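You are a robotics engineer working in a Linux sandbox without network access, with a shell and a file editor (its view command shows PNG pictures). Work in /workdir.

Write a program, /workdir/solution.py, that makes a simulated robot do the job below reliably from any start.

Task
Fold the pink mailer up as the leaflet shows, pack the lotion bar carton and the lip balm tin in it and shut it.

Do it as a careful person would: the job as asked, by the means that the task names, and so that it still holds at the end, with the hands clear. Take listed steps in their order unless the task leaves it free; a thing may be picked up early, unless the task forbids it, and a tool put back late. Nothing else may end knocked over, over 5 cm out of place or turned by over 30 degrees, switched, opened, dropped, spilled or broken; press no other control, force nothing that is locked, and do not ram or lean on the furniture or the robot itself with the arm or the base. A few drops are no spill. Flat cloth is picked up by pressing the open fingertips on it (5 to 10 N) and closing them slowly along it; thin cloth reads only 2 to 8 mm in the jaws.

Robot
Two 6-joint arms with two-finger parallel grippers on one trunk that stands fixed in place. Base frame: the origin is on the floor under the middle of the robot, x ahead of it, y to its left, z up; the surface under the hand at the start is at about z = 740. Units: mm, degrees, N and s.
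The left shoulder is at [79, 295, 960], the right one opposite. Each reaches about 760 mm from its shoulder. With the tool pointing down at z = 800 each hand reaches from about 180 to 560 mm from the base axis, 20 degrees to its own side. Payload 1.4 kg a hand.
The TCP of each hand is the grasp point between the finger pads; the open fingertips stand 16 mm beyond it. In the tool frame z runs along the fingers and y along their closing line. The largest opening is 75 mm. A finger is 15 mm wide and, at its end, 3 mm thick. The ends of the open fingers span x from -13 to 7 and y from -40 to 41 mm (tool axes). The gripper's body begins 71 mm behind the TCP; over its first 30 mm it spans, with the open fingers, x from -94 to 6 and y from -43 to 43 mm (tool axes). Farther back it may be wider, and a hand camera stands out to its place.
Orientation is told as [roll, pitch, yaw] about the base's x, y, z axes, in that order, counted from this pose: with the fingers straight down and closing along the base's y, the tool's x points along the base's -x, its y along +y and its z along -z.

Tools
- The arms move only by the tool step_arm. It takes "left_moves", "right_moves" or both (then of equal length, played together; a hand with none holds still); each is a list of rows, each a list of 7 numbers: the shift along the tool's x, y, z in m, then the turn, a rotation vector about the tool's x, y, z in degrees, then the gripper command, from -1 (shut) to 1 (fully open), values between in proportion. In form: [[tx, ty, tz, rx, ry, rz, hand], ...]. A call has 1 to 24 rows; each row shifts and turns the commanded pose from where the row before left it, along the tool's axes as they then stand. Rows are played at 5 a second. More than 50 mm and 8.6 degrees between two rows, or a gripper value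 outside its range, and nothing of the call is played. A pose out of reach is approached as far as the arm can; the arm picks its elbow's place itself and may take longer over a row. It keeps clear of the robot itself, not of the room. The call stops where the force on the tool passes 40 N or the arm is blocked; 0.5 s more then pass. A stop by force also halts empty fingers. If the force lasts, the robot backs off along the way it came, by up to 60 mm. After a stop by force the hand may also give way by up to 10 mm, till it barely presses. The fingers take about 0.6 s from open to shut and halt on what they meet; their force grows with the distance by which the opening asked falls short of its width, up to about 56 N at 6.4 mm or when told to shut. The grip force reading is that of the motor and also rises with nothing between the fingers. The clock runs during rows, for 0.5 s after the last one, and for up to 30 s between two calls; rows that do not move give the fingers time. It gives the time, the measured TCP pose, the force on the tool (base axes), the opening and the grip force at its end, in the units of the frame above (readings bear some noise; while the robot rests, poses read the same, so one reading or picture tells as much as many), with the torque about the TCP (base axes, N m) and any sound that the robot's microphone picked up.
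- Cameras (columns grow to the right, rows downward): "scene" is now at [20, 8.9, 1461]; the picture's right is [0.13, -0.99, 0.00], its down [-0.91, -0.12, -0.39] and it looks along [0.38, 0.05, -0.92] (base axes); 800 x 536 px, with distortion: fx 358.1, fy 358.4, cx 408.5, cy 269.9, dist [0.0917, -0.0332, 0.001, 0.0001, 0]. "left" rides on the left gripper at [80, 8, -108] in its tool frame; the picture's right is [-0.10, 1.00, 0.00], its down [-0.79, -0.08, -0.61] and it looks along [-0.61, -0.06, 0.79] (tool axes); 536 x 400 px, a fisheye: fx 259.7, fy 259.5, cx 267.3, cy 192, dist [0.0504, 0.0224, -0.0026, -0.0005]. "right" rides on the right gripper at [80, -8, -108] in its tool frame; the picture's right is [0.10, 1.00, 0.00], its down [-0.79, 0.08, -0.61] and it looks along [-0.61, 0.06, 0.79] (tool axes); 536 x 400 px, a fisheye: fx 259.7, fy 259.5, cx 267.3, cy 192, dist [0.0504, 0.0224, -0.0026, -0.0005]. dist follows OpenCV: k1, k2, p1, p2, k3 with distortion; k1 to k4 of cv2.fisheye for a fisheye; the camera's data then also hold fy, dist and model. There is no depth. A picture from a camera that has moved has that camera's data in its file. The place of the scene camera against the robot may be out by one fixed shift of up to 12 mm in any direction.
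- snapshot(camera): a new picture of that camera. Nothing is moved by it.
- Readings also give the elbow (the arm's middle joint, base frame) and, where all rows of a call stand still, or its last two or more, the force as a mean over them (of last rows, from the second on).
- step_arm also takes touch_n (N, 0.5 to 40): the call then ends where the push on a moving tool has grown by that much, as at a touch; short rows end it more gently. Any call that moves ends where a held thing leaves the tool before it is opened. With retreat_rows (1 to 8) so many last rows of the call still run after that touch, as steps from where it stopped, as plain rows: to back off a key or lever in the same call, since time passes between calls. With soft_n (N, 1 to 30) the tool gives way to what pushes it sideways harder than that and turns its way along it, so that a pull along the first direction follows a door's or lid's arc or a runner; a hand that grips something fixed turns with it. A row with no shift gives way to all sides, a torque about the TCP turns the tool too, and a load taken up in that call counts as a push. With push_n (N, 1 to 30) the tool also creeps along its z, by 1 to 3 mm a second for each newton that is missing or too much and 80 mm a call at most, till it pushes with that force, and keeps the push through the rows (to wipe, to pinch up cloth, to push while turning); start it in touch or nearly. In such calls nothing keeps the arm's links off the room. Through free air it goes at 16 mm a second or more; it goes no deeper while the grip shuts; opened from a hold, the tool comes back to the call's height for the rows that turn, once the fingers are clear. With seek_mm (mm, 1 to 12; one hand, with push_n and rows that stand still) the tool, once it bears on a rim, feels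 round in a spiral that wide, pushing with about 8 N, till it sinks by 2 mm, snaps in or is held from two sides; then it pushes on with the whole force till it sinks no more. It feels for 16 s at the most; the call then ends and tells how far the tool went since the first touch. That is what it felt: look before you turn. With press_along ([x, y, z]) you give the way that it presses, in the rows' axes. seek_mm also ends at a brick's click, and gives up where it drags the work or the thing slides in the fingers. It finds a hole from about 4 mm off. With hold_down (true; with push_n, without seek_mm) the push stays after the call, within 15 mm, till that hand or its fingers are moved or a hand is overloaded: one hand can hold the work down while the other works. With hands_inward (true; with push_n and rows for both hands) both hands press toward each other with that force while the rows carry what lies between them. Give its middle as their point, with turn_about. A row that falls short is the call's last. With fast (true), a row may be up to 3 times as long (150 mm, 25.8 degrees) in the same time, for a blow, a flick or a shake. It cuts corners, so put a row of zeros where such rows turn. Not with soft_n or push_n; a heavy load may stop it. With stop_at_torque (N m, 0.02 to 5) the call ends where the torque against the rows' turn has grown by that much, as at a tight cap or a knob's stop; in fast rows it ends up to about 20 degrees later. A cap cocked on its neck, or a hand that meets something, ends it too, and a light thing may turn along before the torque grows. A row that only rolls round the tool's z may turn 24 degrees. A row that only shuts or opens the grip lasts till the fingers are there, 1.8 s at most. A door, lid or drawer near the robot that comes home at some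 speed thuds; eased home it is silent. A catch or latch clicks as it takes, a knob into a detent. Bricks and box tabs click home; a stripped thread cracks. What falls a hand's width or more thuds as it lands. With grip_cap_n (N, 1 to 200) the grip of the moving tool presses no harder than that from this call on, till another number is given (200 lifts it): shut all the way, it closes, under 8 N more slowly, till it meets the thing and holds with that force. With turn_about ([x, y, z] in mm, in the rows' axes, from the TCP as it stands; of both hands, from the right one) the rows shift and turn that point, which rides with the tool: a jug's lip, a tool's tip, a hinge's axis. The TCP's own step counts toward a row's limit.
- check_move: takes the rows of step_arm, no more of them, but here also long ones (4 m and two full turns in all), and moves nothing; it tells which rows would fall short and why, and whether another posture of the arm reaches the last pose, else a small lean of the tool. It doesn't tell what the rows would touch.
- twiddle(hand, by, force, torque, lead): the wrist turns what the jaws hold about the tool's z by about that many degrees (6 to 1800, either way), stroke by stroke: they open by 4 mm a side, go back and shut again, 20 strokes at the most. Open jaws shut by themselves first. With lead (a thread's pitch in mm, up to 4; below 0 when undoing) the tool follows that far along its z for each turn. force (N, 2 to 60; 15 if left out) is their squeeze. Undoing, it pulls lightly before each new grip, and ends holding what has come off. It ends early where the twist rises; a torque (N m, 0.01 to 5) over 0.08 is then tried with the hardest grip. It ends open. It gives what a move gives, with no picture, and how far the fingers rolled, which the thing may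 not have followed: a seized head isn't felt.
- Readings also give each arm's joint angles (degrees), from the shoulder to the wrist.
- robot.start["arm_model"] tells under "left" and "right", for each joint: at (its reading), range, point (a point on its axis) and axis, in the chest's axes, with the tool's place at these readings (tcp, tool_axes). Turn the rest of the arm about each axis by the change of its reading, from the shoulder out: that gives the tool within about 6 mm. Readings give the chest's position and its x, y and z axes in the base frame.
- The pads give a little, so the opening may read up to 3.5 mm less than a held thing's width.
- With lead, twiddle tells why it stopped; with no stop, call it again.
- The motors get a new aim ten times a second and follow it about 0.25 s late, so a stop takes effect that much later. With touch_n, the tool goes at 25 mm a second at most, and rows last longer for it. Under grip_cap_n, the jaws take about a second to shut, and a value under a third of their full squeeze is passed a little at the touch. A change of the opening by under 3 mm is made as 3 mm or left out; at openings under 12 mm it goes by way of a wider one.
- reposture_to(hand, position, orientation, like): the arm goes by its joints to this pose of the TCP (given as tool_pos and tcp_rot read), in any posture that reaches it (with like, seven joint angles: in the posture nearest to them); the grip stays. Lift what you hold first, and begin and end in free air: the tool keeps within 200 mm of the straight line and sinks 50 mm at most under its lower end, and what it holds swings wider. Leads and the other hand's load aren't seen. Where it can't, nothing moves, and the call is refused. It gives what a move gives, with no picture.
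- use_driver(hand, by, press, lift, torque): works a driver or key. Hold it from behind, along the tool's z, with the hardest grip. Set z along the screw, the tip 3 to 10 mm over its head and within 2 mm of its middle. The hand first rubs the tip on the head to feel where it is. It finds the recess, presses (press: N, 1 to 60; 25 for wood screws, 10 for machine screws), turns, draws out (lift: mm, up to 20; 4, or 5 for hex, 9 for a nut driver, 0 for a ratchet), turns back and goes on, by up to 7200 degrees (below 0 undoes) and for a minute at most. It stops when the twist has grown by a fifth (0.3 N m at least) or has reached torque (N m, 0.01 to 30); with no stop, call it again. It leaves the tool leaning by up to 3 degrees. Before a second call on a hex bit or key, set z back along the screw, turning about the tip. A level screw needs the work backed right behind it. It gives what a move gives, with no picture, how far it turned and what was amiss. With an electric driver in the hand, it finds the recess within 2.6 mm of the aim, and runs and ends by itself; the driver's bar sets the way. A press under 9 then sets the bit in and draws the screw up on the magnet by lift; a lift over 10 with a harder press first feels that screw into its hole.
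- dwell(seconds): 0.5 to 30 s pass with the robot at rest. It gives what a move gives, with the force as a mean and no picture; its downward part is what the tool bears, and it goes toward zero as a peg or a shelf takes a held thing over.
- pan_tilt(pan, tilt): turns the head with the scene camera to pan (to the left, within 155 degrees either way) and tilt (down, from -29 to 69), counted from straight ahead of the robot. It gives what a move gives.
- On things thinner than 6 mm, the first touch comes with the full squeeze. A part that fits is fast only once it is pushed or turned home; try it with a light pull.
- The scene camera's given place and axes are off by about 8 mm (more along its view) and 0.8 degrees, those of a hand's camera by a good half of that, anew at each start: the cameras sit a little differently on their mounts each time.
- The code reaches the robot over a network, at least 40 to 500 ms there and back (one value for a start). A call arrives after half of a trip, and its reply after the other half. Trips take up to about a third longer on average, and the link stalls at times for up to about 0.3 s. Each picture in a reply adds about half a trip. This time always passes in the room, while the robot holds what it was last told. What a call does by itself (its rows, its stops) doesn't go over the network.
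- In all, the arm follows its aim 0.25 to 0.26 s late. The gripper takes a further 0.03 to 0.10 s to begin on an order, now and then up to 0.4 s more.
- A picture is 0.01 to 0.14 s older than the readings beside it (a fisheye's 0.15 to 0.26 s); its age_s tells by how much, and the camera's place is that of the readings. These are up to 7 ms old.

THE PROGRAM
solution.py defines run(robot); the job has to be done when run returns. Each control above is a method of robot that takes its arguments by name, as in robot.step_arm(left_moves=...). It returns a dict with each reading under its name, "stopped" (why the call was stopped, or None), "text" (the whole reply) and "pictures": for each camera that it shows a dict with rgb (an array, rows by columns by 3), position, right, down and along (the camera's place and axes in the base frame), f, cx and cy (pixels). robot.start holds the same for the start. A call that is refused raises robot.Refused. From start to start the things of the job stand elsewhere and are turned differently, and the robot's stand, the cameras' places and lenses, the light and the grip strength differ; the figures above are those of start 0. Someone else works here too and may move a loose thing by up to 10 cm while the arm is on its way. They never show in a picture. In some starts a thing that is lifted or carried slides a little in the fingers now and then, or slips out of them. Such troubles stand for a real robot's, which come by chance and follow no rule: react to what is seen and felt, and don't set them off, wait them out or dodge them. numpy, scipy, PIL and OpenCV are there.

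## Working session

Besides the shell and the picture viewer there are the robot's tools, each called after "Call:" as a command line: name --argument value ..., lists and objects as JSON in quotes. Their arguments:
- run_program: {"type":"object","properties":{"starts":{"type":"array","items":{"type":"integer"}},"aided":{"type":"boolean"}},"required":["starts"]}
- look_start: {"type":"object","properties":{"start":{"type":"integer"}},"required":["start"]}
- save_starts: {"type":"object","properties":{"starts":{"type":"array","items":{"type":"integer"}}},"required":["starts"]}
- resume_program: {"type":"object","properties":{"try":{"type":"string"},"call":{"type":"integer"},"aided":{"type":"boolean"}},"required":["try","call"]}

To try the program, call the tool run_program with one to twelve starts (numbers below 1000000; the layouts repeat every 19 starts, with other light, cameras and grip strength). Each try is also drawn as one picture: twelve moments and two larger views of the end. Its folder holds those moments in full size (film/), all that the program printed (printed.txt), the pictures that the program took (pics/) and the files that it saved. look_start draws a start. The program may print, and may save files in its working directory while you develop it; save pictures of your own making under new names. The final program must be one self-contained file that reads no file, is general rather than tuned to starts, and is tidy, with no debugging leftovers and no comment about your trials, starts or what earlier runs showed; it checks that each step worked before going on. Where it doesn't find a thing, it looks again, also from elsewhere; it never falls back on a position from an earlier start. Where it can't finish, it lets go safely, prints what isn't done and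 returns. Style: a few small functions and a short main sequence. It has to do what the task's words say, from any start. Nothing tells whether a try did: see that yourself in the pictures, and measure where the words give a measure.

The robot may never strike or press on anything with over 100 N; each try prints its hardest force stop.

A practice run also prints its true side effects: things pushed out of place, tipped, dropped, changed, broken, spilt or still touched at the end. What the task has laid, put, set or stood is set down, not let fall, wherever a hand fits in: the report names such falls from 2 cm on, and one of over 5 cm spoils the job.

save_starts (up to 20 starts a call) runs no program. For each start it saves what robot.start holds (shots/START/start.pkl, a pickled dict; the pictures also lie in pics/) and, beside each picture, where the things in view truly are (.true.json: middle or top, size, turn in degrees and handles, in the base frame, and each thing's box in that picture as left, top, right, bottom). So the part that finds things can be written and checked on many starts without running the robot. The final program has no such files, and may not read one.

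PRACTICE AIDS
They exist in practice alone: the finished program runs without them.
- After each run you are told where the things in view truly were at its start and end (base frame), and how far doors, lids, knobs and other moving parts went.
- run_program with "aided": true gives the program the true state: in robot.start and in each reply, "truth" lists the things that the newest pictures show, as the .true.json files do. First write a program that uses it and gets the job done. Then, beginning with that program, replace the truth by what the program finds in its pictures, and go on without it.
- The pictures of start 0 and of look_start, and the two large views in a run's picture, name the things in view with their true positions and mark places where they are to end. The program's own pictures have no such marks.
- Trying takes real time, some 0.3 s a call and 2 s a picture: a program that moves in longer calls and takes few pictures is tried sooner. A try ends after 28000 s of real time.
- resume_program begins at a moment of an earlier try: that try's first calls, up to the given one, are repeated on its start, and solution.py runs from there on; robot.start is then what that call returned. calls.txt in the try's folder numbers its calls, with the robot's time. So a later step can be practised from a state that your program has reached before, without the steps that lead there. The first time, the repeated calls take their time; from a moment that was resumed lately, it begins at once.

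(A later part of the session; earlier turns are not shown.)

```bash
cd /workdir; cat src/c2_box.py src/c_view.py src/d_cal.py
```

```text
# ---------------------------------------------------------------- the mailer

def both_halves(half):
    return half + [(x, -y) for x, y in half[::-1]]


# The flat blank: x runs from the front wall to the lid, y to the left, from the middle of the base.
# For each panel: the one it hangs on, a point of the crease, and its outline.
PANELS = {
    "base": (None, (0, 0), both_halves([(51.6, 88.4), (-51.6, 88.4)])),
    "front": ("base", (-51.6, 0), both_halves([(-51.6, 85), (-112, 85), (-112, 11), (-104, 8), (-101, 2)])),
    "back": ("base", (51.6, 0), both_halves([(112.7, 85), (51.6, 85)])),
    "lid": ("back", (112.7, 0), both_halves([(212, 77), (112.7, 77)])),
    "tuck": ("lid", (212, 0), both_halves([(268, 53), (265.3, 63), (258, 70.3), (248, 73), (212, 73)]))}
for name, parent, crease, outline in [
        ("front ear", "front", 85, [(-55, 85), (-60, 133.5), (-94.5, 133.5), (-109, 109), (-111, 85)]),
        ("back ear", "back", 85, [(111, 85), (109, 109), (94.5, 133.5), (60, 133.5), (55, 85)]),
        ("outer", "base", 88.4, [(53.5, 88.4), (53.5, 149.3), (-53.5, 149.3), (-53.5, 88.4)]),
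        ("top", "%s outer", 149.3, [(50, 149.3), (49.5, 156.2), (-49.5, 156.2), (-50, 149.3)]),
        ("inner", "%s top", 156.2, [(49.5, 156.2), (46.5, 215.5), (-46.5, 215.5), (-49.5, 156.2)]),
        ("wing", "lid", 77, [(207, 77), (186.5, 130.5), (157, 130.5), (138, 116.5), (118.5, 92), (114, 77)])]:
    for side, s in SIDE.items():
        PANELS[side + " " + name] = parent.replace("%s", side), (0, s * crease), [(x, s * y) for x, y in outline][::s]


WORK = pose([423, 0, TABLE])                # where both arms reach all round the mailer
CLOSING = pose([406, 0, TABLE], rot(z=-4))  # where the right hand gets over the tuck flap


def mirrored(side, T):
    """A pose that is given for the left hand, for either hand."""
    flip = np.diag([1, SIDE[side], 1, 1])
    return flip @ T @ flip


class Mailer:
    """Where the mailer's base lies and how far each crease is folded."""

    def __init__(self, place, angles=None):
        self.place, self.angles = place, dict(angles or dict.fromkeys(PANELS, 0.0))

    def bent(self, angles, place=None):
        return Mailer(self.place if place is None else place, {**self.angles, **angles})

    def frame(self, panel):
        """Takes a panel's points from the middle plane of the flat blank into the room."""
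        parent, crease, _ = PANELS[panel]
        if parent is None:
            return self.place @ pose([0, 0, 1.5])
        point = np.r_[crease, 0]
        turn = rot(*self.angles[panel] * unit(np.cross(point, [0, 0, 1])))
        return self.frame(parent) @ pose(point - turn @ point, turn)

    def way(self, side, panel, point, R, opening=None, force=(0, 0, 0)):
        """A waypoint against a panel, given as for the left hand; the force is in the base's axes."""
        push = self.place[:3, :3] @ (np.array(force) * [1, SIDE[side], 1])
        return Way(self.frame(panel) @ mirrored(side, pose(point, R)), opening, push)

    def touch(self, side, panel, point, R, opening, force=(0, 0, 0)):
        """Like way, but the hand's axes are in those of the base, and the point is for one finger's end."""
        way = self.way(side, "base", -R[:, 1] * (opening / 2 + 1.5 * np.sign(opening)), R, abs(opening), force)
        way.tip[:3, 3] += apply(self.frame(panel), np.array(point) * [1, SIDE[side], 1]) - self.frame("base")[:3, 3]
        return way


# ---------------------------------------------------------------- pictures

def camera_pose(data):
    axes = np.array([data["right"], data["down"], data["along"]]).T
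    return pose(data["position"], Rotation.from_matrix(axes).as_matrix())


class View:
    """A picture with its lens and the pose of its camera."""

    def __init__(self, data, camera):
        self.data, self.camera = data, camera
        self.rgb = cv2.GaussianBlur(np.asarray(data["rgb"], np.float32), (0, 0), 0.8)
        self.pink = (self.rgb[..., 0] - self.rgb[..., 1]) / (self.rgb[..., 0] + 25)
        self.light = self.rgb.max(-1)

    def project(self, points, camera=None):
        x, y, z = np.moveaxis(apply(inv(self.camera if camera is None else camera), points), -1, 0)
        k = self.data["dist"]
        if self.data["model"] == "fisheye":
            r = np.hypot(x, y) + 1e-9
            t = np.arctan2(r, z)
            s = t * np.polyval([k[3], k[2], k[1], k[0], 1], np.minimum(t * t, 2.6)) / r
            a, b = x * s, y * s
        else:
            x, y = x / z, y / z
            r2 = x * x + y * y
            s = np.polyval([k[4], k[1], k[0], 1], np.minimum(r2, 2.5))
            a = x * s + 2 * k[2] * x * y + k[3] * (r2 + 2 * x * x)
            b = y * s + 2 * k[3] * x * y + k[2] * (r2 + 2 * y * y)
        return np.stack([self.data["f"] * a + self.data["cx"], self.data["fy"] * b + self.data["cy"]], -1)


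def sample(image, pixels):
    return map_coordinates(image, [pixels[..., 1], pixels[..., 0]], order=1, cval=np.nan)


# Half of the flat blank's outline. x runs from the front wall to the lid, y to the left.
OUTLINE = [
    [(268, 0), (268, 53), (266.5, 60.7), (262.1, 67.1), (255.7, 71.5), (248, 73), (214, 73)],
    [(206.5, 79), (186.5, 130.5), (157, 130.5), (147, 124), (138, 116.5), (126.5, 104), (118.5, 92), (115, 82)],
    [(111, 87), (109, 109), (94.5, 133.5), (60, 133.5)], [(53.5, 137), (53.5, 148)],
    [(49.5, 152), (46.5, 215.5), (12, 215.5)], [(-12, 215.5), (-46.5, 215.5), (-49.5, 152)],
    [(-53.5, 148), (-53.5, 137)], [(-60, 133.5), (-94.5, 133.5), (-109, 109), (-111, 87)],
    [(-112, 84), (-112, 13)]]


def outline_points():
    """Points along the flat blank's edge and their outward normals."""
    points, normals = [], []
    for line in map(np.array, OUTLINE):
        for a, b in zip(line, line[1:]):
            count, along = max(1, int(norm(b - a) / 5)), unit(b - a)
            for t in (np.arange(count) + 0.5) / count:
                for s in (1, -1):
                    points.append([*(a + t * (b - a)) * [1, s], 2.5])
                    normals.append([along[1], -s * along[0], 0])
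    return np.array(points), np.array(normals)


def outline_edges(view, blank, reach):
    """Where the picture shows the flat blank's edge: model points, their pixels, the edge's normals there."""
    points, normals = outline_points()
    at, out, along = (view.project(apply(blank, points + d)) for d in (0, normals, np.cross([0, 0, 1], normals)))
    across = unit((along - at)[:, ::-1] * [1, -1])
    across *= np.sign((across * (out - at)).sum(1))[:, None]
    steps = np.arange(-reach - 3, reach + 3.1, 0.5)
    lines = at[:, None] + across[:, None] * steps[:, None]
    pink, light = sample(view.pink, lines), np.nan_to_num(sample(view.light, lines))
    clear = np.minimum(light[:, :-12], light[:, 12:]) > 0.4 * np.percentile(light, 85)
    drop = np.nan_to_num((pink[:, 3:-9] - pink[:, 9:-3]) * clear)
    near = abs(np.arange(drop.shape[1]) - drop.argmax(1)[:, None]) < 6
    weights = np.maximum(drop - 0.5 * drop.max(1)[:, None], 0) * near
    shift = weights @ steps[6:-6] / (weights.sum(1) + 1e-9)
    seen = drop.max(1) > 0.035
    return apply(blank, points[seen]), (at + across * shift[:, None])[seen], across[seen]


def edge_misses(view, edges, camera):
    points, pixels, across = edges
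    return ((view.project(points, camera) - pixels) * across).sum(1)


def lock_on_blank(view, blank, reaches=(40, 25, 15, 8, 4, 3)):
    """Correct the view's camera pose by the flat blank's outline; gives the edges, or None if they don't fit."""
    for reach in reaches:
        edges = outline_edges(view, blank, reach)
        fit = least_squares(lambda x: np.r_[edge_misses(view, edges, view.camera @ twist(x)), 0.05 * x],
                            np.zeros(6), loss="cauchy", f_scale=reach / 5)
        view.camera = view.camera @ twist(fit.x)
    return edges if (abs(fit.fun[:-6]) < 0.7).sum() > max(50, 0.6 * len(edges[0])) else None


def top_view(view, height, x=(130, 800), y=(-560, 560), step=2.0):
    """The picture as a map of the level plane at this height, and the place of each of its cells."""
    grid = np.stack(np.meshgrid(np.arange(*x, step), np.arange(*y, step), [height], indexing="ij"), -1)[:, :, 0]
    pixels = view.project(grid).astype(np.float32)
    return cv2.remap(view.rgb, pixels[..., 0], pixels[..., 1], cv2.INTER_LINEAR), grid


def find_blank(view):
    """Pose of the flat blank in a scene picture, or None."""
    image, grid = top_view(view, TABLE + 3, x=(-120, 900), y=(-600, 600), step=4.0)
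    pink = np.clip((image[..., 0] - image[..., 1]) / (image[..., 0] + 25), 0, 0.25)
    half = np.concatenate(OUTLINE)
    shape = np.r_[half, half[::-1] * [1, -1]]
    best = 0.5, None
    for yaw in range(-180, 180, 3):
        stencil = np.zeros((141, 141), np.float32)
        corners = shape @ rot(z=yaw)[:2, :2].T / 4 + 70
        cv2.fillPoly(stencil, [np.round(corners[:, ::-1] * 16).astype(np.int32)], 1, shift=4)
        _, score, _, (col, row) = cv2.minMaxLoc(cv2.matchTemplate(pink, stencil, cv2.TM_CCOEFF_NORMED))
        if score > best[0]:
            best = score, pose([*grid[row + 70, col + 70, :2], TABLE], rot(z=yaw))
    blank = best[1]
    if blank is None:
        return None
    for reach in (8, 4, 3):
        points, pixels, across = outline_edges(view, blank, reach)
        local = apply(inv(blank), points)
        fit = least_squares(lambda x: edge_misses(view, (apply(blank @ slide(x), local), pixels, across), None),
                            np.zeros(3), loss="cauchy", f_scale=reach / 3)
        blank = blank @ slide(fit.x)
    return blank


def slide(x):
    """A shift and a turn on the table."""
    return pose([x[0], x[1], 0], rot(z=x[2]))


FINGER_ENDS = np.array([[6.5, -38.4, 16], [6.5, 38.4, 16]])


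def finger_end_pixels(views, mount):
    """Where a hand's camera shows the ends of its open fingers."""
    image = np.percentile([v.rgb[..., 0] for v in views], 70, axis=0)
    found = []
    for end in FINGER_ENDS:
        at, behind = views[0].project([end, end - [4, 0, 20]], mount)
        along = unit(at - behind)
        across = along[::-1] * [-1, 1]
        a, b = np.meshgrid(np.arange(-45, 35, 0.25), np.arange(-35, 35, 0.25), indexing="ij")
        patch = sample(image, at + a[..., None] * along + b[..., None] * across)
        dark = patch < np.percentile(patch, [2, 65]).mean()
        labels = cv2.connectedComponents(dark.astype(np.uint8))[1]
        finger = labels == np.bincount(labels[0][dark[0]]).argmax()
        top = a[finger & (finger.sum(1) >= 8)[:, None]].max()
        found.append(at + top * along + b[finger & (a > top - 5)].mean() * across)
    return np.array(found)


# ---------------------------------------------------------------- getting ready

def parked(side):
    return pose([300, 400 * SIDE[side], 930], DOWN)


def hand(heading=0.0, lean=0.0, roll=0.0):
    """Tool axes: the fingers lean from straight down toward the heading and are rolled about themselves."""
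    return rot(z=heading) @ rot(y=-lean) @ rot(z=roll) @ DOWN


def locate_blank(body):
    """Find the flat blank with the scene camera, and correct that camera by it."""
    for pan, tilt in ((0, 62), (0, 50), (20, 60), (-20, 60)):
        body.take(body.robot.pan_tilt(pan=pan, tilt=tilt))
        view = body.look("scene")
        blank = find_blank(view)
        given = view.camera
        if blank is not None and lock_on_blank(view, blank, (6, 4, 3)):
            body.head = body.head @ inv(given) @ view.camera
            return blank
    raise Failed("the flat mailer was not found")


# Poses that take the left hand through its working postures: fingertips' place and height, heading, lean, roll.
SURVEY = [((420, 160, 130), -40, 10, 0), ((440, 180, 70), -80, 35, -10), ((400, 140, 60), -90, 40, 60),
          ((470, 90, 70), -90, 25, 85), ((430, 100, 110), -50, 0, 50), ((450, 0, 70), 20, 20, -30),
          ((400, -40, 90), -45, 25, -25), ((360, 10, 60), -60, 0, -50), ((350, 70, 70), -20, 30, -65),
          ((410, 50, 120), -75, 15, 0), ((480, 120, 60), -30, 20, 20), ((420, 90, 60), -130, 20, 80)]


def survey(body, side):
    """Pictures from a hand's camera, each with the arm's joint angles and the way that they went."""
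    arm, shots, rests = body[side], [], []
    for (x, y, z), *axes in SURVEY:
        body.move(**{side: Way(mirrored(side, pose([x, y, TABLE + z], hand(*axes))), 75)}, speed=35, rest=3)
        rests.append((arm.q - inverse(side, arm.sent), arm.way * arm.usual_friction(arm.q), abs(arm.way) == 1))
        shots.append((body.look(side), arm.q, arm.loaded_way()))
    body.move(**{side: Way(parked(side))}, speed=40, rest=0)
    lag, friction, valid = map(np.array, zip(*rests))
    for j in range(6):
        def misses(x):
            return np.r_[((x[0] - x[1] * friction[:, j] - lag[:, j]) * valid[:, j]), 0.5 * x[0], 0.3 * (x[1] - 1)]
        arm.droop[j], arm.drag[j] = least_squares(misses, [0, 1], loss="soft_l1", f_scale=0.15).x
    return shots


def calibrate(arm, shots, blank):
    """Learn an arm's errors from its camera's views of the flat blank."""
    ends = finger_end_pixels([view for view, _, _ in shots], arm.mount)
    for reaches in ((40, 25, 15, 8, 4, 3), (12, 6, 4, 3)):
        good = []
        for view, q, way in shots:
            view.camera = arm.true_tool(q, way, arm.errors) @ arm.mount @ twist(arm.errors[10:16])
            edges = lock_on_blank(view, blank, reaches)
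            if edges:
                good.append((view, [part[abs(edge_misses(view, edges, None)) < 1] for part in edges], q, way))
        while len(good) >= 4:
            errors, misfits = fit_errors(arm, good, ends)
            log(arm.side, np.round(misfits * 100).astype(int))  # DEV
            if misfits.max() < 1.2:
                arm.errors = errors
                break
            good.pop(misfits.argmax())
    if len(good) < 6:
        raise Failed("the %s hand's camera did not see the mailer well enough" % arm.side)
    log(arm.side, arm.errors, arm.droop, arm.drag)  # DEV
    arm.goal = arm.where()


def fit_errors(arm, shots, ends):
    """The errors that fit the views best, and by how many pixels each view is then off."""
    def view_misses(errors):
        mount = arm.mount @ twist(errors[10:16])
        return [edge_misses(view, edges, arm.true_tool(q, way, errors) @ mount) for view, edges, q, way in shots]

    def misses(errors):
        fingers = shots[0][0].project(FINGER_ENDS, arm.mount @ twist(errors[10:16])) - ends
        return np.r_[0.35 * np.concatenate(view_misses(errors)), (errors - arm.USUAL) / arm.SPREAD, 3 * fingers.ravel()]
    errors = least_squares(misses, arm.errors, x_scale=arm.SPREAD, max_nfev=12).x
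    return errors, np.array([np.median(abs(part)) for part in view_misses(errors)])
```

```bash
cd /workdir; cat src/e_fold.py src/f_walls.py src/g_sides.py
```

```text
# ---------------------------------------------------------------- folding

STIFFNESS = np.array([0.09, 0.12, 0.18])  # N that are added for each mm by which a hand trails


def hold(body, side, box, point, R, opening, force, spread=0):
    """Press the mailer's base on the table with both fingertips."""
    def at(z, wider=0, press=0):
        return box.way(side, "base", (*point, z), R, opening + wider, (0, 0, -press))
    body.move(**{side: [at(75), at(10), at(9, spread)]}, speed=30, rest=0)
    body.move(**{side: [at(2, spread), at(2, spread, force)]}, speed=4)


def let_go(body, side, rise=80):
    arm = body[side]
    body.move(**{side: [Way(arm.goal), Way(pose([0, 0, rise]) @ arm.goal)]}, rest=0)


def sweep(body, side, box, panel, table, push=0.0, step=15):
    """Push a panel round its crease with a fingertip. The table's rows give, as for the left hand:
    the crease's angle, the most force, the fingertip's place on the panel, the hand's axes, the opening."""
    arm = body[side]
    angles = [row[0] for row in table]
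    crease = np.r_[PANELS[panel][1], 0]

    def at(angle, push):
        k = min(np.searchsorted(angles, angle, "right"), len(table) - 1)
        a, b = (box.bent({panel: angle}).touch(side, panel, *row[2:]) for row in table[k - 1:k + 1])
        way = a.toward(b, (angle - angles[k - 1]) / (angles[k] - angles[k - 1]))
        most = np.interp(angle, angles, [row[1] for row in table])
        way.force[:3] = box.bent({panel: angle}).frame(panel)[:3, 2] * min(push, most)
        way.box = box.bent({panel: angle})  # DEV
        return way

    angle = angles[0]
    for _ in range(int((angles[-1] - angles[0]) / step) + 8):
        aim = min(angle + step, angles[-1])
        body.move(**{side: at(aim, push)}, speed=6)
        frame = box.bent({panel: aim}).frame(panel)
        lag = frame[:3, 2] @ (arm.goal - arm.where())[:3, 3]
        radius = (np.array(table[-1][2]) * [1, SIDE[side], 0] - crease) @ unit(crease)
        gain = norm(STIFFNESS * frame[:3, 2]) * (1.2 if aim < angles[-1] else 2)
        angle, push = max(angles[0], aim - atan2(lag, radius)), max(0, norm(arm.force) + gain * lag)
        tell(body, "  sweep %d %d f %.1f" % (aim, angle, norm(arm.force)), frame, side)  # DEV
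        if angle > angles[-1] - 4:
            return
    if angle < angles[-1] - 9:
        shot(body, "stuck", ("scene", "left", "right"), box.place)  # DEV
        raise Failed("the %s did not fold" % panel)


def lead(body, side, ways, most=5):
    """Lead a hand through waypoints against the card's spring, pushing harder where it trails."""
    extra = np.zeros(3)
    for way in ways:
        for _ in range(3):
            step = Way(way.tip, way.opening, way.force[:3] + extra)
            step.box = getattr(way, "box", None)  # DEV
            body.move(**{side: step}, speed=5)
            lag = body[side].lag()
            tell(body, "  lead %s" % extra, pose([440, 0, 740]), side)  # DEV
            if norm(lag) < 4:
                break
            extra = np.clip(extra + lag * STIFFNESS, -most, most)
        if norm(lag) > 14:
            raise Failed("the %s hand is held up" % side)


def ahead(tilt, lean):
    """Axes of a left hand that closes along y: leaning ahead, and tilted with the fingertips inward."""
    return rot(x=-tilt) @ hand(0, lean)


def inward(pitch, lean):
    """Axes of a left hand that closes along x: leaning inward, and pitched with the fingertips to the front."""
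    return rot(y=pitch) @ hand(-90, lean)


def lift_lid(body, side, box, press=8):
    """Take the flat lid up by pressing a pad on the wing's far edge, so that the back crease gives."""
    arm, out = body[side], rot(z=21)

    def at(gap, z, back=0, press=0, lift=0):
        point = np.array([200, 95, z]) + gap * out[:, 0]
        force = rot(y=-back) @ out @ [-press, 0, lift]
        return box.bent({"back": back}).touch(side, "lid", point, out @ inward(6 - back / 3, lean), 50, force)
    for lean in (25, 30, 35, 40):
        if arm.ease(at(12, 45).tip) > 15:
            break
    body.move(**{side: [at(12, 45), at(9, 8)]})
    body.settle(side)
    body.move(**{side: [at(9, 0), at(9, 0, lift=-4)]}, speed=3)
    z = -arm.lag()[2]
    body.move(**{side: [at(9, z, lift=-3), at(0, z, 0, 2, -3), at(0, z, 0, press, -2)]}, speed=3)
    tell(body, "in %d" % lean, box.place, side)  # DEV
    body.move(**{side: [at(0, z, back, press, 1.5) for back in (5, 10, 15, 20)]}, speed=8, rest=0)
    tell(body, "up20", box.place, side)  # DEV
    body.move(**{side: [at(0, z, back, 0.8 * press, 1) for back in (30, 40, 48)]}, speed=10)
    tell(body, "up42", box.place, side)  # DEV
    body.move(**{side: [at(0, z, 32, 3), at(0, z, 22), at(12, z, 22), at(12, 30, 22)]}, speed=15, rest=0)
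    tell(body, "off", box.place, side)  # DEV
    box.angles["back"] = 12


def lid_way(box, back, lid=0, place=None, force=(0, 0, 0)):
    """The waypoint of the hand that grips the lid."""
    way = Way(box.bent({"back": back, "lid": lid}, place).frame("lid") @ box.grip, 0, force)
    way.box = box.bent({"back": back, "lid": lid}, place)  # DEV
    return way


def take_lid(body, side, box):
    """Get a finger under the side of the raised tuck flap, stand the lid up and grip it."""
    def at(back, point, R, push=0):
        return box.bent({"back": back}).touch(side, "lid", point, R, 55, rot(y=-back) @ [0, 0, push])
    for lean in (10, 20, 30, 35):
        if body[side].ease(at(15, (236, 92, 20), ahead(35, lean)).tip) > 15:
            break
    body.move(**{side: [at(15, (236, 92, 20), ahead(35, lean)), at(0, (236, 88, 5), ahead(48, lean))]})
    body.settle(side, within=2)
    body.move(**{side: at(0, (238, 58, 5), ahead(52, lean))}, speed=10, rest=0)
    tell(body, "under %d" % lean, box.place, side)  # DEV
    path = [at(back, (x, y, z), rot(y=-back) @ ahead(tilt, turn), 1.5) for back, x, y, z, tilt, turn in (
        (18, 237, 55, -12, 58, lean - 10), (35, 232, 52, -12, 68, lean - 28), (50, 222, 50, -10, 76, -22),
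        (66, 202, 50, -7, 83, -32), (82, 180, 52, -4, 88, -38))]
    body.move(**{side: path}, speed=14, rest=0)
    tell(body, "raised", box.place, side)  # DEV
    box.grip = mirrored(side, pose([182, 50, 0], ahead(90, -38)))
    body.move(**{side: lid_way(box, 78, 8)}, speed=6, rest=3)
    x, y, z = (inv(box.frame("base")) @ body[side].where())[:3, 3]
    box.grip[:2, 3] = 51.6 + np.hypot(x - 51.6, z), y
    tell(body, "gripped", box.place, side)  # DEV


def carry(body, side, box, place, back, lid):
    """Slide the mailer over the table by its lid."""
    stops = [between(box.place, place, t) for t in (0, 0.33, 0.67, 1)]
    body.move(**{side: [lid_way(box, back, lid, stop) for stop in stops]}, speed=12)
    box.place = place
    tell(body, "carried", box.place, side)  # DEV


def pin_front(body, side, box):
    hold(body, side, box, (-72, 40), inward(-22, 28), 0, 22)


def unpin(body, side):
    let_go(body, side, 35)
    body.move(**{side: Way(pose([0, 170 * SIDE[side], 40]) @ body[side].goal)}, speed=35, rest=0)


def break_front(body, side, box):
    """While the other hand pins the front wall, lift the base by the lid, so that the front crease gives."""
    def at(angle, lift):
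        crease = pose([-51.6, 0, 1.5])
        place = box.place @ crease @ pose(R=rot(y=-angle)) @ inv(crease)
        return lid_way(box, 90 - angle / 5, -17 - angle / 8, place, (0, 0, lift))
    pin_front(body, OTHER[side], box)
    body.move(**{side: [at(angle, 2) for angle in (13, 25, 35, 50, 64)]}, speed=10)
    tell(body, "F65", box.place, side)  # DEV
    body.move(**{side: [at(angle, 0) for angle in (50, 35, 25)]}, speed=15, rest=0)
    unpin(body, OTHER[side])
    body.move(**{side: [at(13, 0), lid_way(box, 95, -13)]}, speed=12)
    box.angles["front"] = 27
    tell(body, "down", box.place, side)  # DEV


def stand_back(body, side, box, goal=155):
    """Bend the back wall far over by the gripped lid, so that it stays upright; the other hand pins the mailer."""
    def at(back, lid, force, torque):
        wall, way = box.bent({"back": back}).frame("back"), lid_way(box, back, lid)
        force = box.place[:3, :3] @ [force[0], 0, force[1]]
        lever = apply(wall, [112.7, box.grip[1, 3], 0]) - way.tip[:3, 3]
        way.force = np.r_[force, np.cross(lever, force) + torque * wall[:3, 1]]
        return way

    def thumb(back, push, above=0):
        way = box.bent({"back": back, "lid": 128 - back}).touch(other, "back", (105, 62, -3), inward(8, 34), 0, (-push / 4, 0, -push))
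        way.tip[2, 3] += above
        return way
    other = OTHER[side]
    pin_front(body, OTHER[side], box)
    body.move(**{side: [at(90, -3, (-4, 0), 100), at(105, -14, (-6.5, -2), 200), at(120, -30, (-6, -4), 200),
                        at(132, -42, (-5, -6), 200)]}, speed=6)
    tell(body, "B132", box.place, side)  # DEV
    body.move(**{side: at(134, -30, (0, -6), 0)})
    unpin(body, OTHER[side])
    tell(body, "alone", box.place, side)  # DEV
    body.move(**{side: at(145, -15, (0, -12), -120)}, speed=6)
    tell(body, "B145", box.place, side)  # DEV
    body.move(**{other: [thumb(145, 0, 70), thumb(145, 0, 12)]})
    body.move(**{other: thumb(145, 3)}, speed=4)
    for push in (8, 11, 13, 15, 17, 19, 21):
        back = min(goal, 145 + 0.7 * push)
        body.move(**{side: at(back, 128 - back, (0, -6), 0), other: thumb(back, push)}, speed=4, rest=2)
        x, _, z = (inv(box.frame("base")) @ body[other].where())[:3, 3]
        tell(body, "back %d f %.1f" % (atan2(z, x - 51.6) + 7, push), box.place, side, other)  # DEV
        if atan2(z, x - 51.6) + 7 > goal - 1.5:
            break
    body.move(**{side: at(146, -20, (0, -6), 0), other: [thumb(150, 0), thumb(145, 0, 70)]}, rest=0)
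    body.move(**{other: box.way(other, "base", (-20, 230, 110), inward(0, 30))}, speed=35, rest=0)
    tell(body, "B146", box.place, side)  # DEV
    body.move(**{side: [at(135, -20, (0, -3), 0)] + [lid_way(box, *row) for row in ((120, -18), (105, -18), (95, -13))]}, speed=8)
    box.angles.update(back=86, lid=-15)
    tell(body, "B87", box.place, side)  # DEV


def release_lid(body, side):
    goal = body[side].goal
    body.move(**{side: [Way(goal, 40), Way(pose([0, 100 * SIDE[side], 10]) @ goal)]}, speed=15, rest=0)


FRONT_SWEEP = [(angle, 7 if angle < 140 else 14, (x, -55, -3), inward(pitch, 38), 0)
               for angle, x, pitch in ((18, -108, -30), (45, -100, -30), (100, -96, -25), (135, -96, -25), (147, -96, -25))]


def stand_front(body, side, box):
    """Bend the front wall far over, so that it stays upright."""
    hold(body, OTHER[side], box, (0, 160), inward(0, 32), 60, 23)
    R = FRONT_SWEEP[0][3]
    body.move(**{side: [box.way(side, "base", (x, -55, z), R, 0) for x, z in ((-125, 60), (-118, 12))]})
    body.settle(side, within=2)
    tell(body, "before F", box.place, side)  # DEV
    sweep(body, side, box, "front", FRONT_SWEEP)
    tell(body, "F146", box.place, side)  # DEV
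    back = [box.bent({"front": a}).touch(side, "front", *FRONT_SWEEP[-1][2:]) for a in (120, 95, 70)]
    body.move(**{side: back + [Way(pose([-10, 0, 70]) @ back[-1].tip)]}, rest=0)
    box.angles["front"] = 85
    tell(body, "F free", box.place, side)  # DEV


def front_way(side, box, front=87, up=28, opening=0, press=0, place=None):
    """The waypoint of a hand that holds the front wall from above."""
    R = rot(y=-90) @ inward(0, 26)
    return box.bent({"front": front}, place).way(side, "front", (-51.6 - up, 58, 0), R, opening, (0, 0, -press))


def take_front(body, side, box):
    front = box.angles["front"]
    body.move(**{side: front_way(side, box, front, 95, 40)})
    body.move(**{side: front_way(side, box, front, 28, 40)}, speed=15)
    body.settle(side, within=1)
    body.move(**{side: front_way(side, box, front)}, rest=3)
    body.move(**{side: [front_way(side, box, front, press=14), front_way(side, box, press=14)]}, speed=4)
    box.angles["front"] = 87
    tell(body, "F held", box.place, side)  # DEV


def release_front(body, side, box):
    path = [front_way(side, box), front_way(side, box, 85, 28, 30), front_way(side, box, 85, 100, 30)]
    body.move(**{side: path + [stand_by(side, box)]}, speed=15, rest=0)


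def stand_by(side, box):
    """Where a hand waits, with its camera on the mailer."""
    return box.way(side, "base", (-25, 190, 130), inward(-10, 28), 40)


# For each ear, along its way: its angle, the fingertips' distance from its crease, and their pitch.
EAR_WAYS = {"back": [(-25, 34, -27), (0, 32, -15), (40, 33, -6), (100, 33, 0), (135, 31, -12), (173, 31, -22)],
            "front": [(-10, 32, -25), (20, 33, -22), (50, 35, -15), (100, 34, 0), (135, 31, 6), (176, 31, 14)]}


def fold_ear(body, side, box, wall):
    """Turn an ear far into the box, so that it stays in line with the side."""
    ear, x = "%s %s ear" % (side, wall), 76 * np.sign(PANELS[wall][1][0])
    rows = [(angle, 6.5, (x, 85 + radius, -3), inward(pitch, 45), 0) for angle, radius, pitch in EAR_WAYS[wall]]
    path = [box.bent({ear: rows[0][0]}).touch(side, ear, point, *rows[0][3:])
            for point in ((1.4 * x, 175, -15), (1.04 * x, 155, -19), (x, 139, -18), (x, 124, -10))]
    for way in path:
        way.tip[2, 3] = max(way.tip[2, 3], TABLE + 25)
    body.move(**{side: path[:2]})
    body.settle(side, within=2)
    tell(body, wall + " ear start", box.place, side)  # DEV
    body.move(**{side: path[2:]}, speed=8, rest=0)
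    tell(body, wall + " ear in", box.place, side)  # DEV
    sweep(body, side, box.bent({wall: 76}), ear, rows, push=1.5, step=22)
    tell(body, wall + " ear", box.place, side)  # DEV
    back = [box.bent({wall: 76, ear: row[0]}).touch(side, ear, *row[2:]) for row in rows[-2:1:-1]]
    body.move(**{side: back + [box.way(side, "base", (0, 125, 30), inward(-10, 45))]}, speed=8, rest=0)
    box.angles[ear] = 88


def fold_ears(body, side, box):
    """Fold both ears of one side; the other hand's fingers hold the base and spread the long walls."""
    hold(body, OTHER[side], box, (7, 47), inward(-6, 26), 44, 20, spread=22)
    watch(body, box, side + "earhold", side)
    for wall in EAR_WAYS:
        fold_ear(body, side, box, wall)
    body.move(**{side: stand_by(side, box)}, rest=0)
    let_go(body, OTHER[side], 90)
    body.move(**{OTHER[side]: stand_by(OTHER[side], box)})
    tell(body, "ears done", box.place, side)  # DEV


def raise_lid(body, side, box):
    """Nudge the lid forward from behind, so that it and the back wall come to rest upright."""
    def at(back, lid, y=50):
        return box.bent({"back": back, "lid": lid}).touch(side, "lid", (232, y, -12), hand(-68, 65), 0)
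    back, lid = box.angles["back"] - 9, box.angles["lid"]
    body.move(**{side: [at(back + 10, lid, 170), at(back, lid, 115), at(back, lid)]}, rest=0)
    tell(body, "behind lid", box.place, side)  # DEV
    body.move(**{side: [at(back + 15, lid), at(85, -10), at(92, -2)]}, speed=15)
    tell(body, "lid pushed", box.place, side)  # DEV
    body.move(**{side: [at(78, -10), at(78, -10, 150)]}, speed=12, rest=0)
    box.angles.update(back=85, lid=-4)


def roll_wall(body, side, box):
    """Raise a side wall and roll its inner half over the ears."""
    other = OTHER[side]

    def at(angles, r, z, tilt, opening, push=0):
        bent = box.bent({side + " " + name: angle for name, angle in zip(("outer", "top", "inner"), angles)})
        way = bent.touch(side, side + " inner", (-4, 156.2 + r, z), ahead(tilt, 20), opening)
        way.force[:3] = push * bent.frame(side + " inner")[:3, 2]
        return way
    edge = pose([0, (215 if box.angles[other + " outer"] < 45 else 105) * SIDE[other], 0])
    lifted = box.place @ edge @ pose(R=rot(x=7 * SIDE[side])) @ inv(edge)
    body.move(**{other: [front_way(other, box), front_way(other, box, place=lifted)]}, speed=4)
    tell(body, "lifted", box.place, other)  # DEV
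    body.move(**{side: [at((0, 0, 0), 78, 85, 40, 0), at((0, 0, 0), 78, 30, 52, 0), at((0, 0, 0), 44, 20, 55, 0)]}, rest=0)
    tell(body, "under", box.place, side)  # DEV
    body.move(**{other: [front_way(other, box), front_way(other, box, press=14)]}, speed=8)
    tell(body, "lowered", box.place, side, other)  # DEV
    for stage in ROLL:
        body.move(**{side: [at(angles, r, -2, tilt, -opening, push) for angles, r, tilt, opening, push in stage]}, speed=5, rest=2)
        tell(body, "roll %s" % (stage[-1],), box.place, side)  # DEV
    box.angles.update({side + " outer": 88, side + " top": 80, side + " inner": 50})


# Angles of the three creases, the inner finger's distance from the last one, the hand's tilt and opening, the push.
ROLL = [[((15, 5, 3), 45, 55, 0, 1), ((30, 5, 3), 44, 52, 0, 1), ((50, 8, 3), 42, 45, 0, 1)],
        [((70, 12, 3), 40, 35, 25, 0.3), ((90, 15, 5), 40, 20, 55, 1), ((90, 35, 10), 35, 10, 55, 2), ((90, 55, 10), 25, 0, 50, 1.5)],
        [((90, 75, 8), 18, 0, 40, 2), ((90, 90, 8), 16, 0, 36, 3), ((90, 90, 15), 16, 0, 34, 5)],
        [((90, 90, 25), 17, 0, 32, 6), ((90, 90, 45), 20, 0, 29, 5), ((90, 90, 65), 27, 0, 22, 3)]]


def lock_wall(body, side, box):
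    """Pinch the rolled wall lightly and press it down with the palm till its tab clicks into the base."""
    def at(x, z, lean, opening, press=0):
        return box.way(side, "base", (x, 85, z), hand(0, lean), opening, (0, 0, -press))
    body.move(**{side: [at(4, 36, 28, 36), at(24, 21, 47, 36)]}, speed=6)
    tell(body, "low", box.place, side)  # DEV
    body.cap_grip(side, 30)
    body.sounds = ""
    for opening, x, z in ((24, 24, 19), (17, 22, 24), (12.5, 20, 28), (9.4, 22, 28)):
        body.move(**{side: at(x, z, 47, opening)}, speed=2, rest=2)
        tell(body, "pinch %d" % opening, box.place, side)  # DEV
    for press in (0, 3, 6, 9):
        if body.sounds:
            break
        body.move(**{side: at(25, 10, 47, 9.4, press)}, speed=3)
        tell(body, "drag %d" % press, box.place, side)  # DEV
    for press in (6, 10, 14):
        if body.sounds and press > 6:
            break
        body.move(**{side: at(25, 11, 47, 18, press)}, speed=3, rest=2)
        tell(body, "press %d" % press, box.place, side)  # DEV
    body.cap_grip(side, 200)
    body.move(**{side: [at(25, 14, 47, 18), at(25, 20, 45, 40), at(0, 85, 30, 40)]}, speed=15, rest=0)
    box.angles.update({side + " outer": 90, side + " top": 86, side + " inner": 94})
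    tell(body, "locked", box.place, side)  # DEV
    if not body.sounds and body.robot.n:
        raise Failed("the %s wall did not lock" % side)
```

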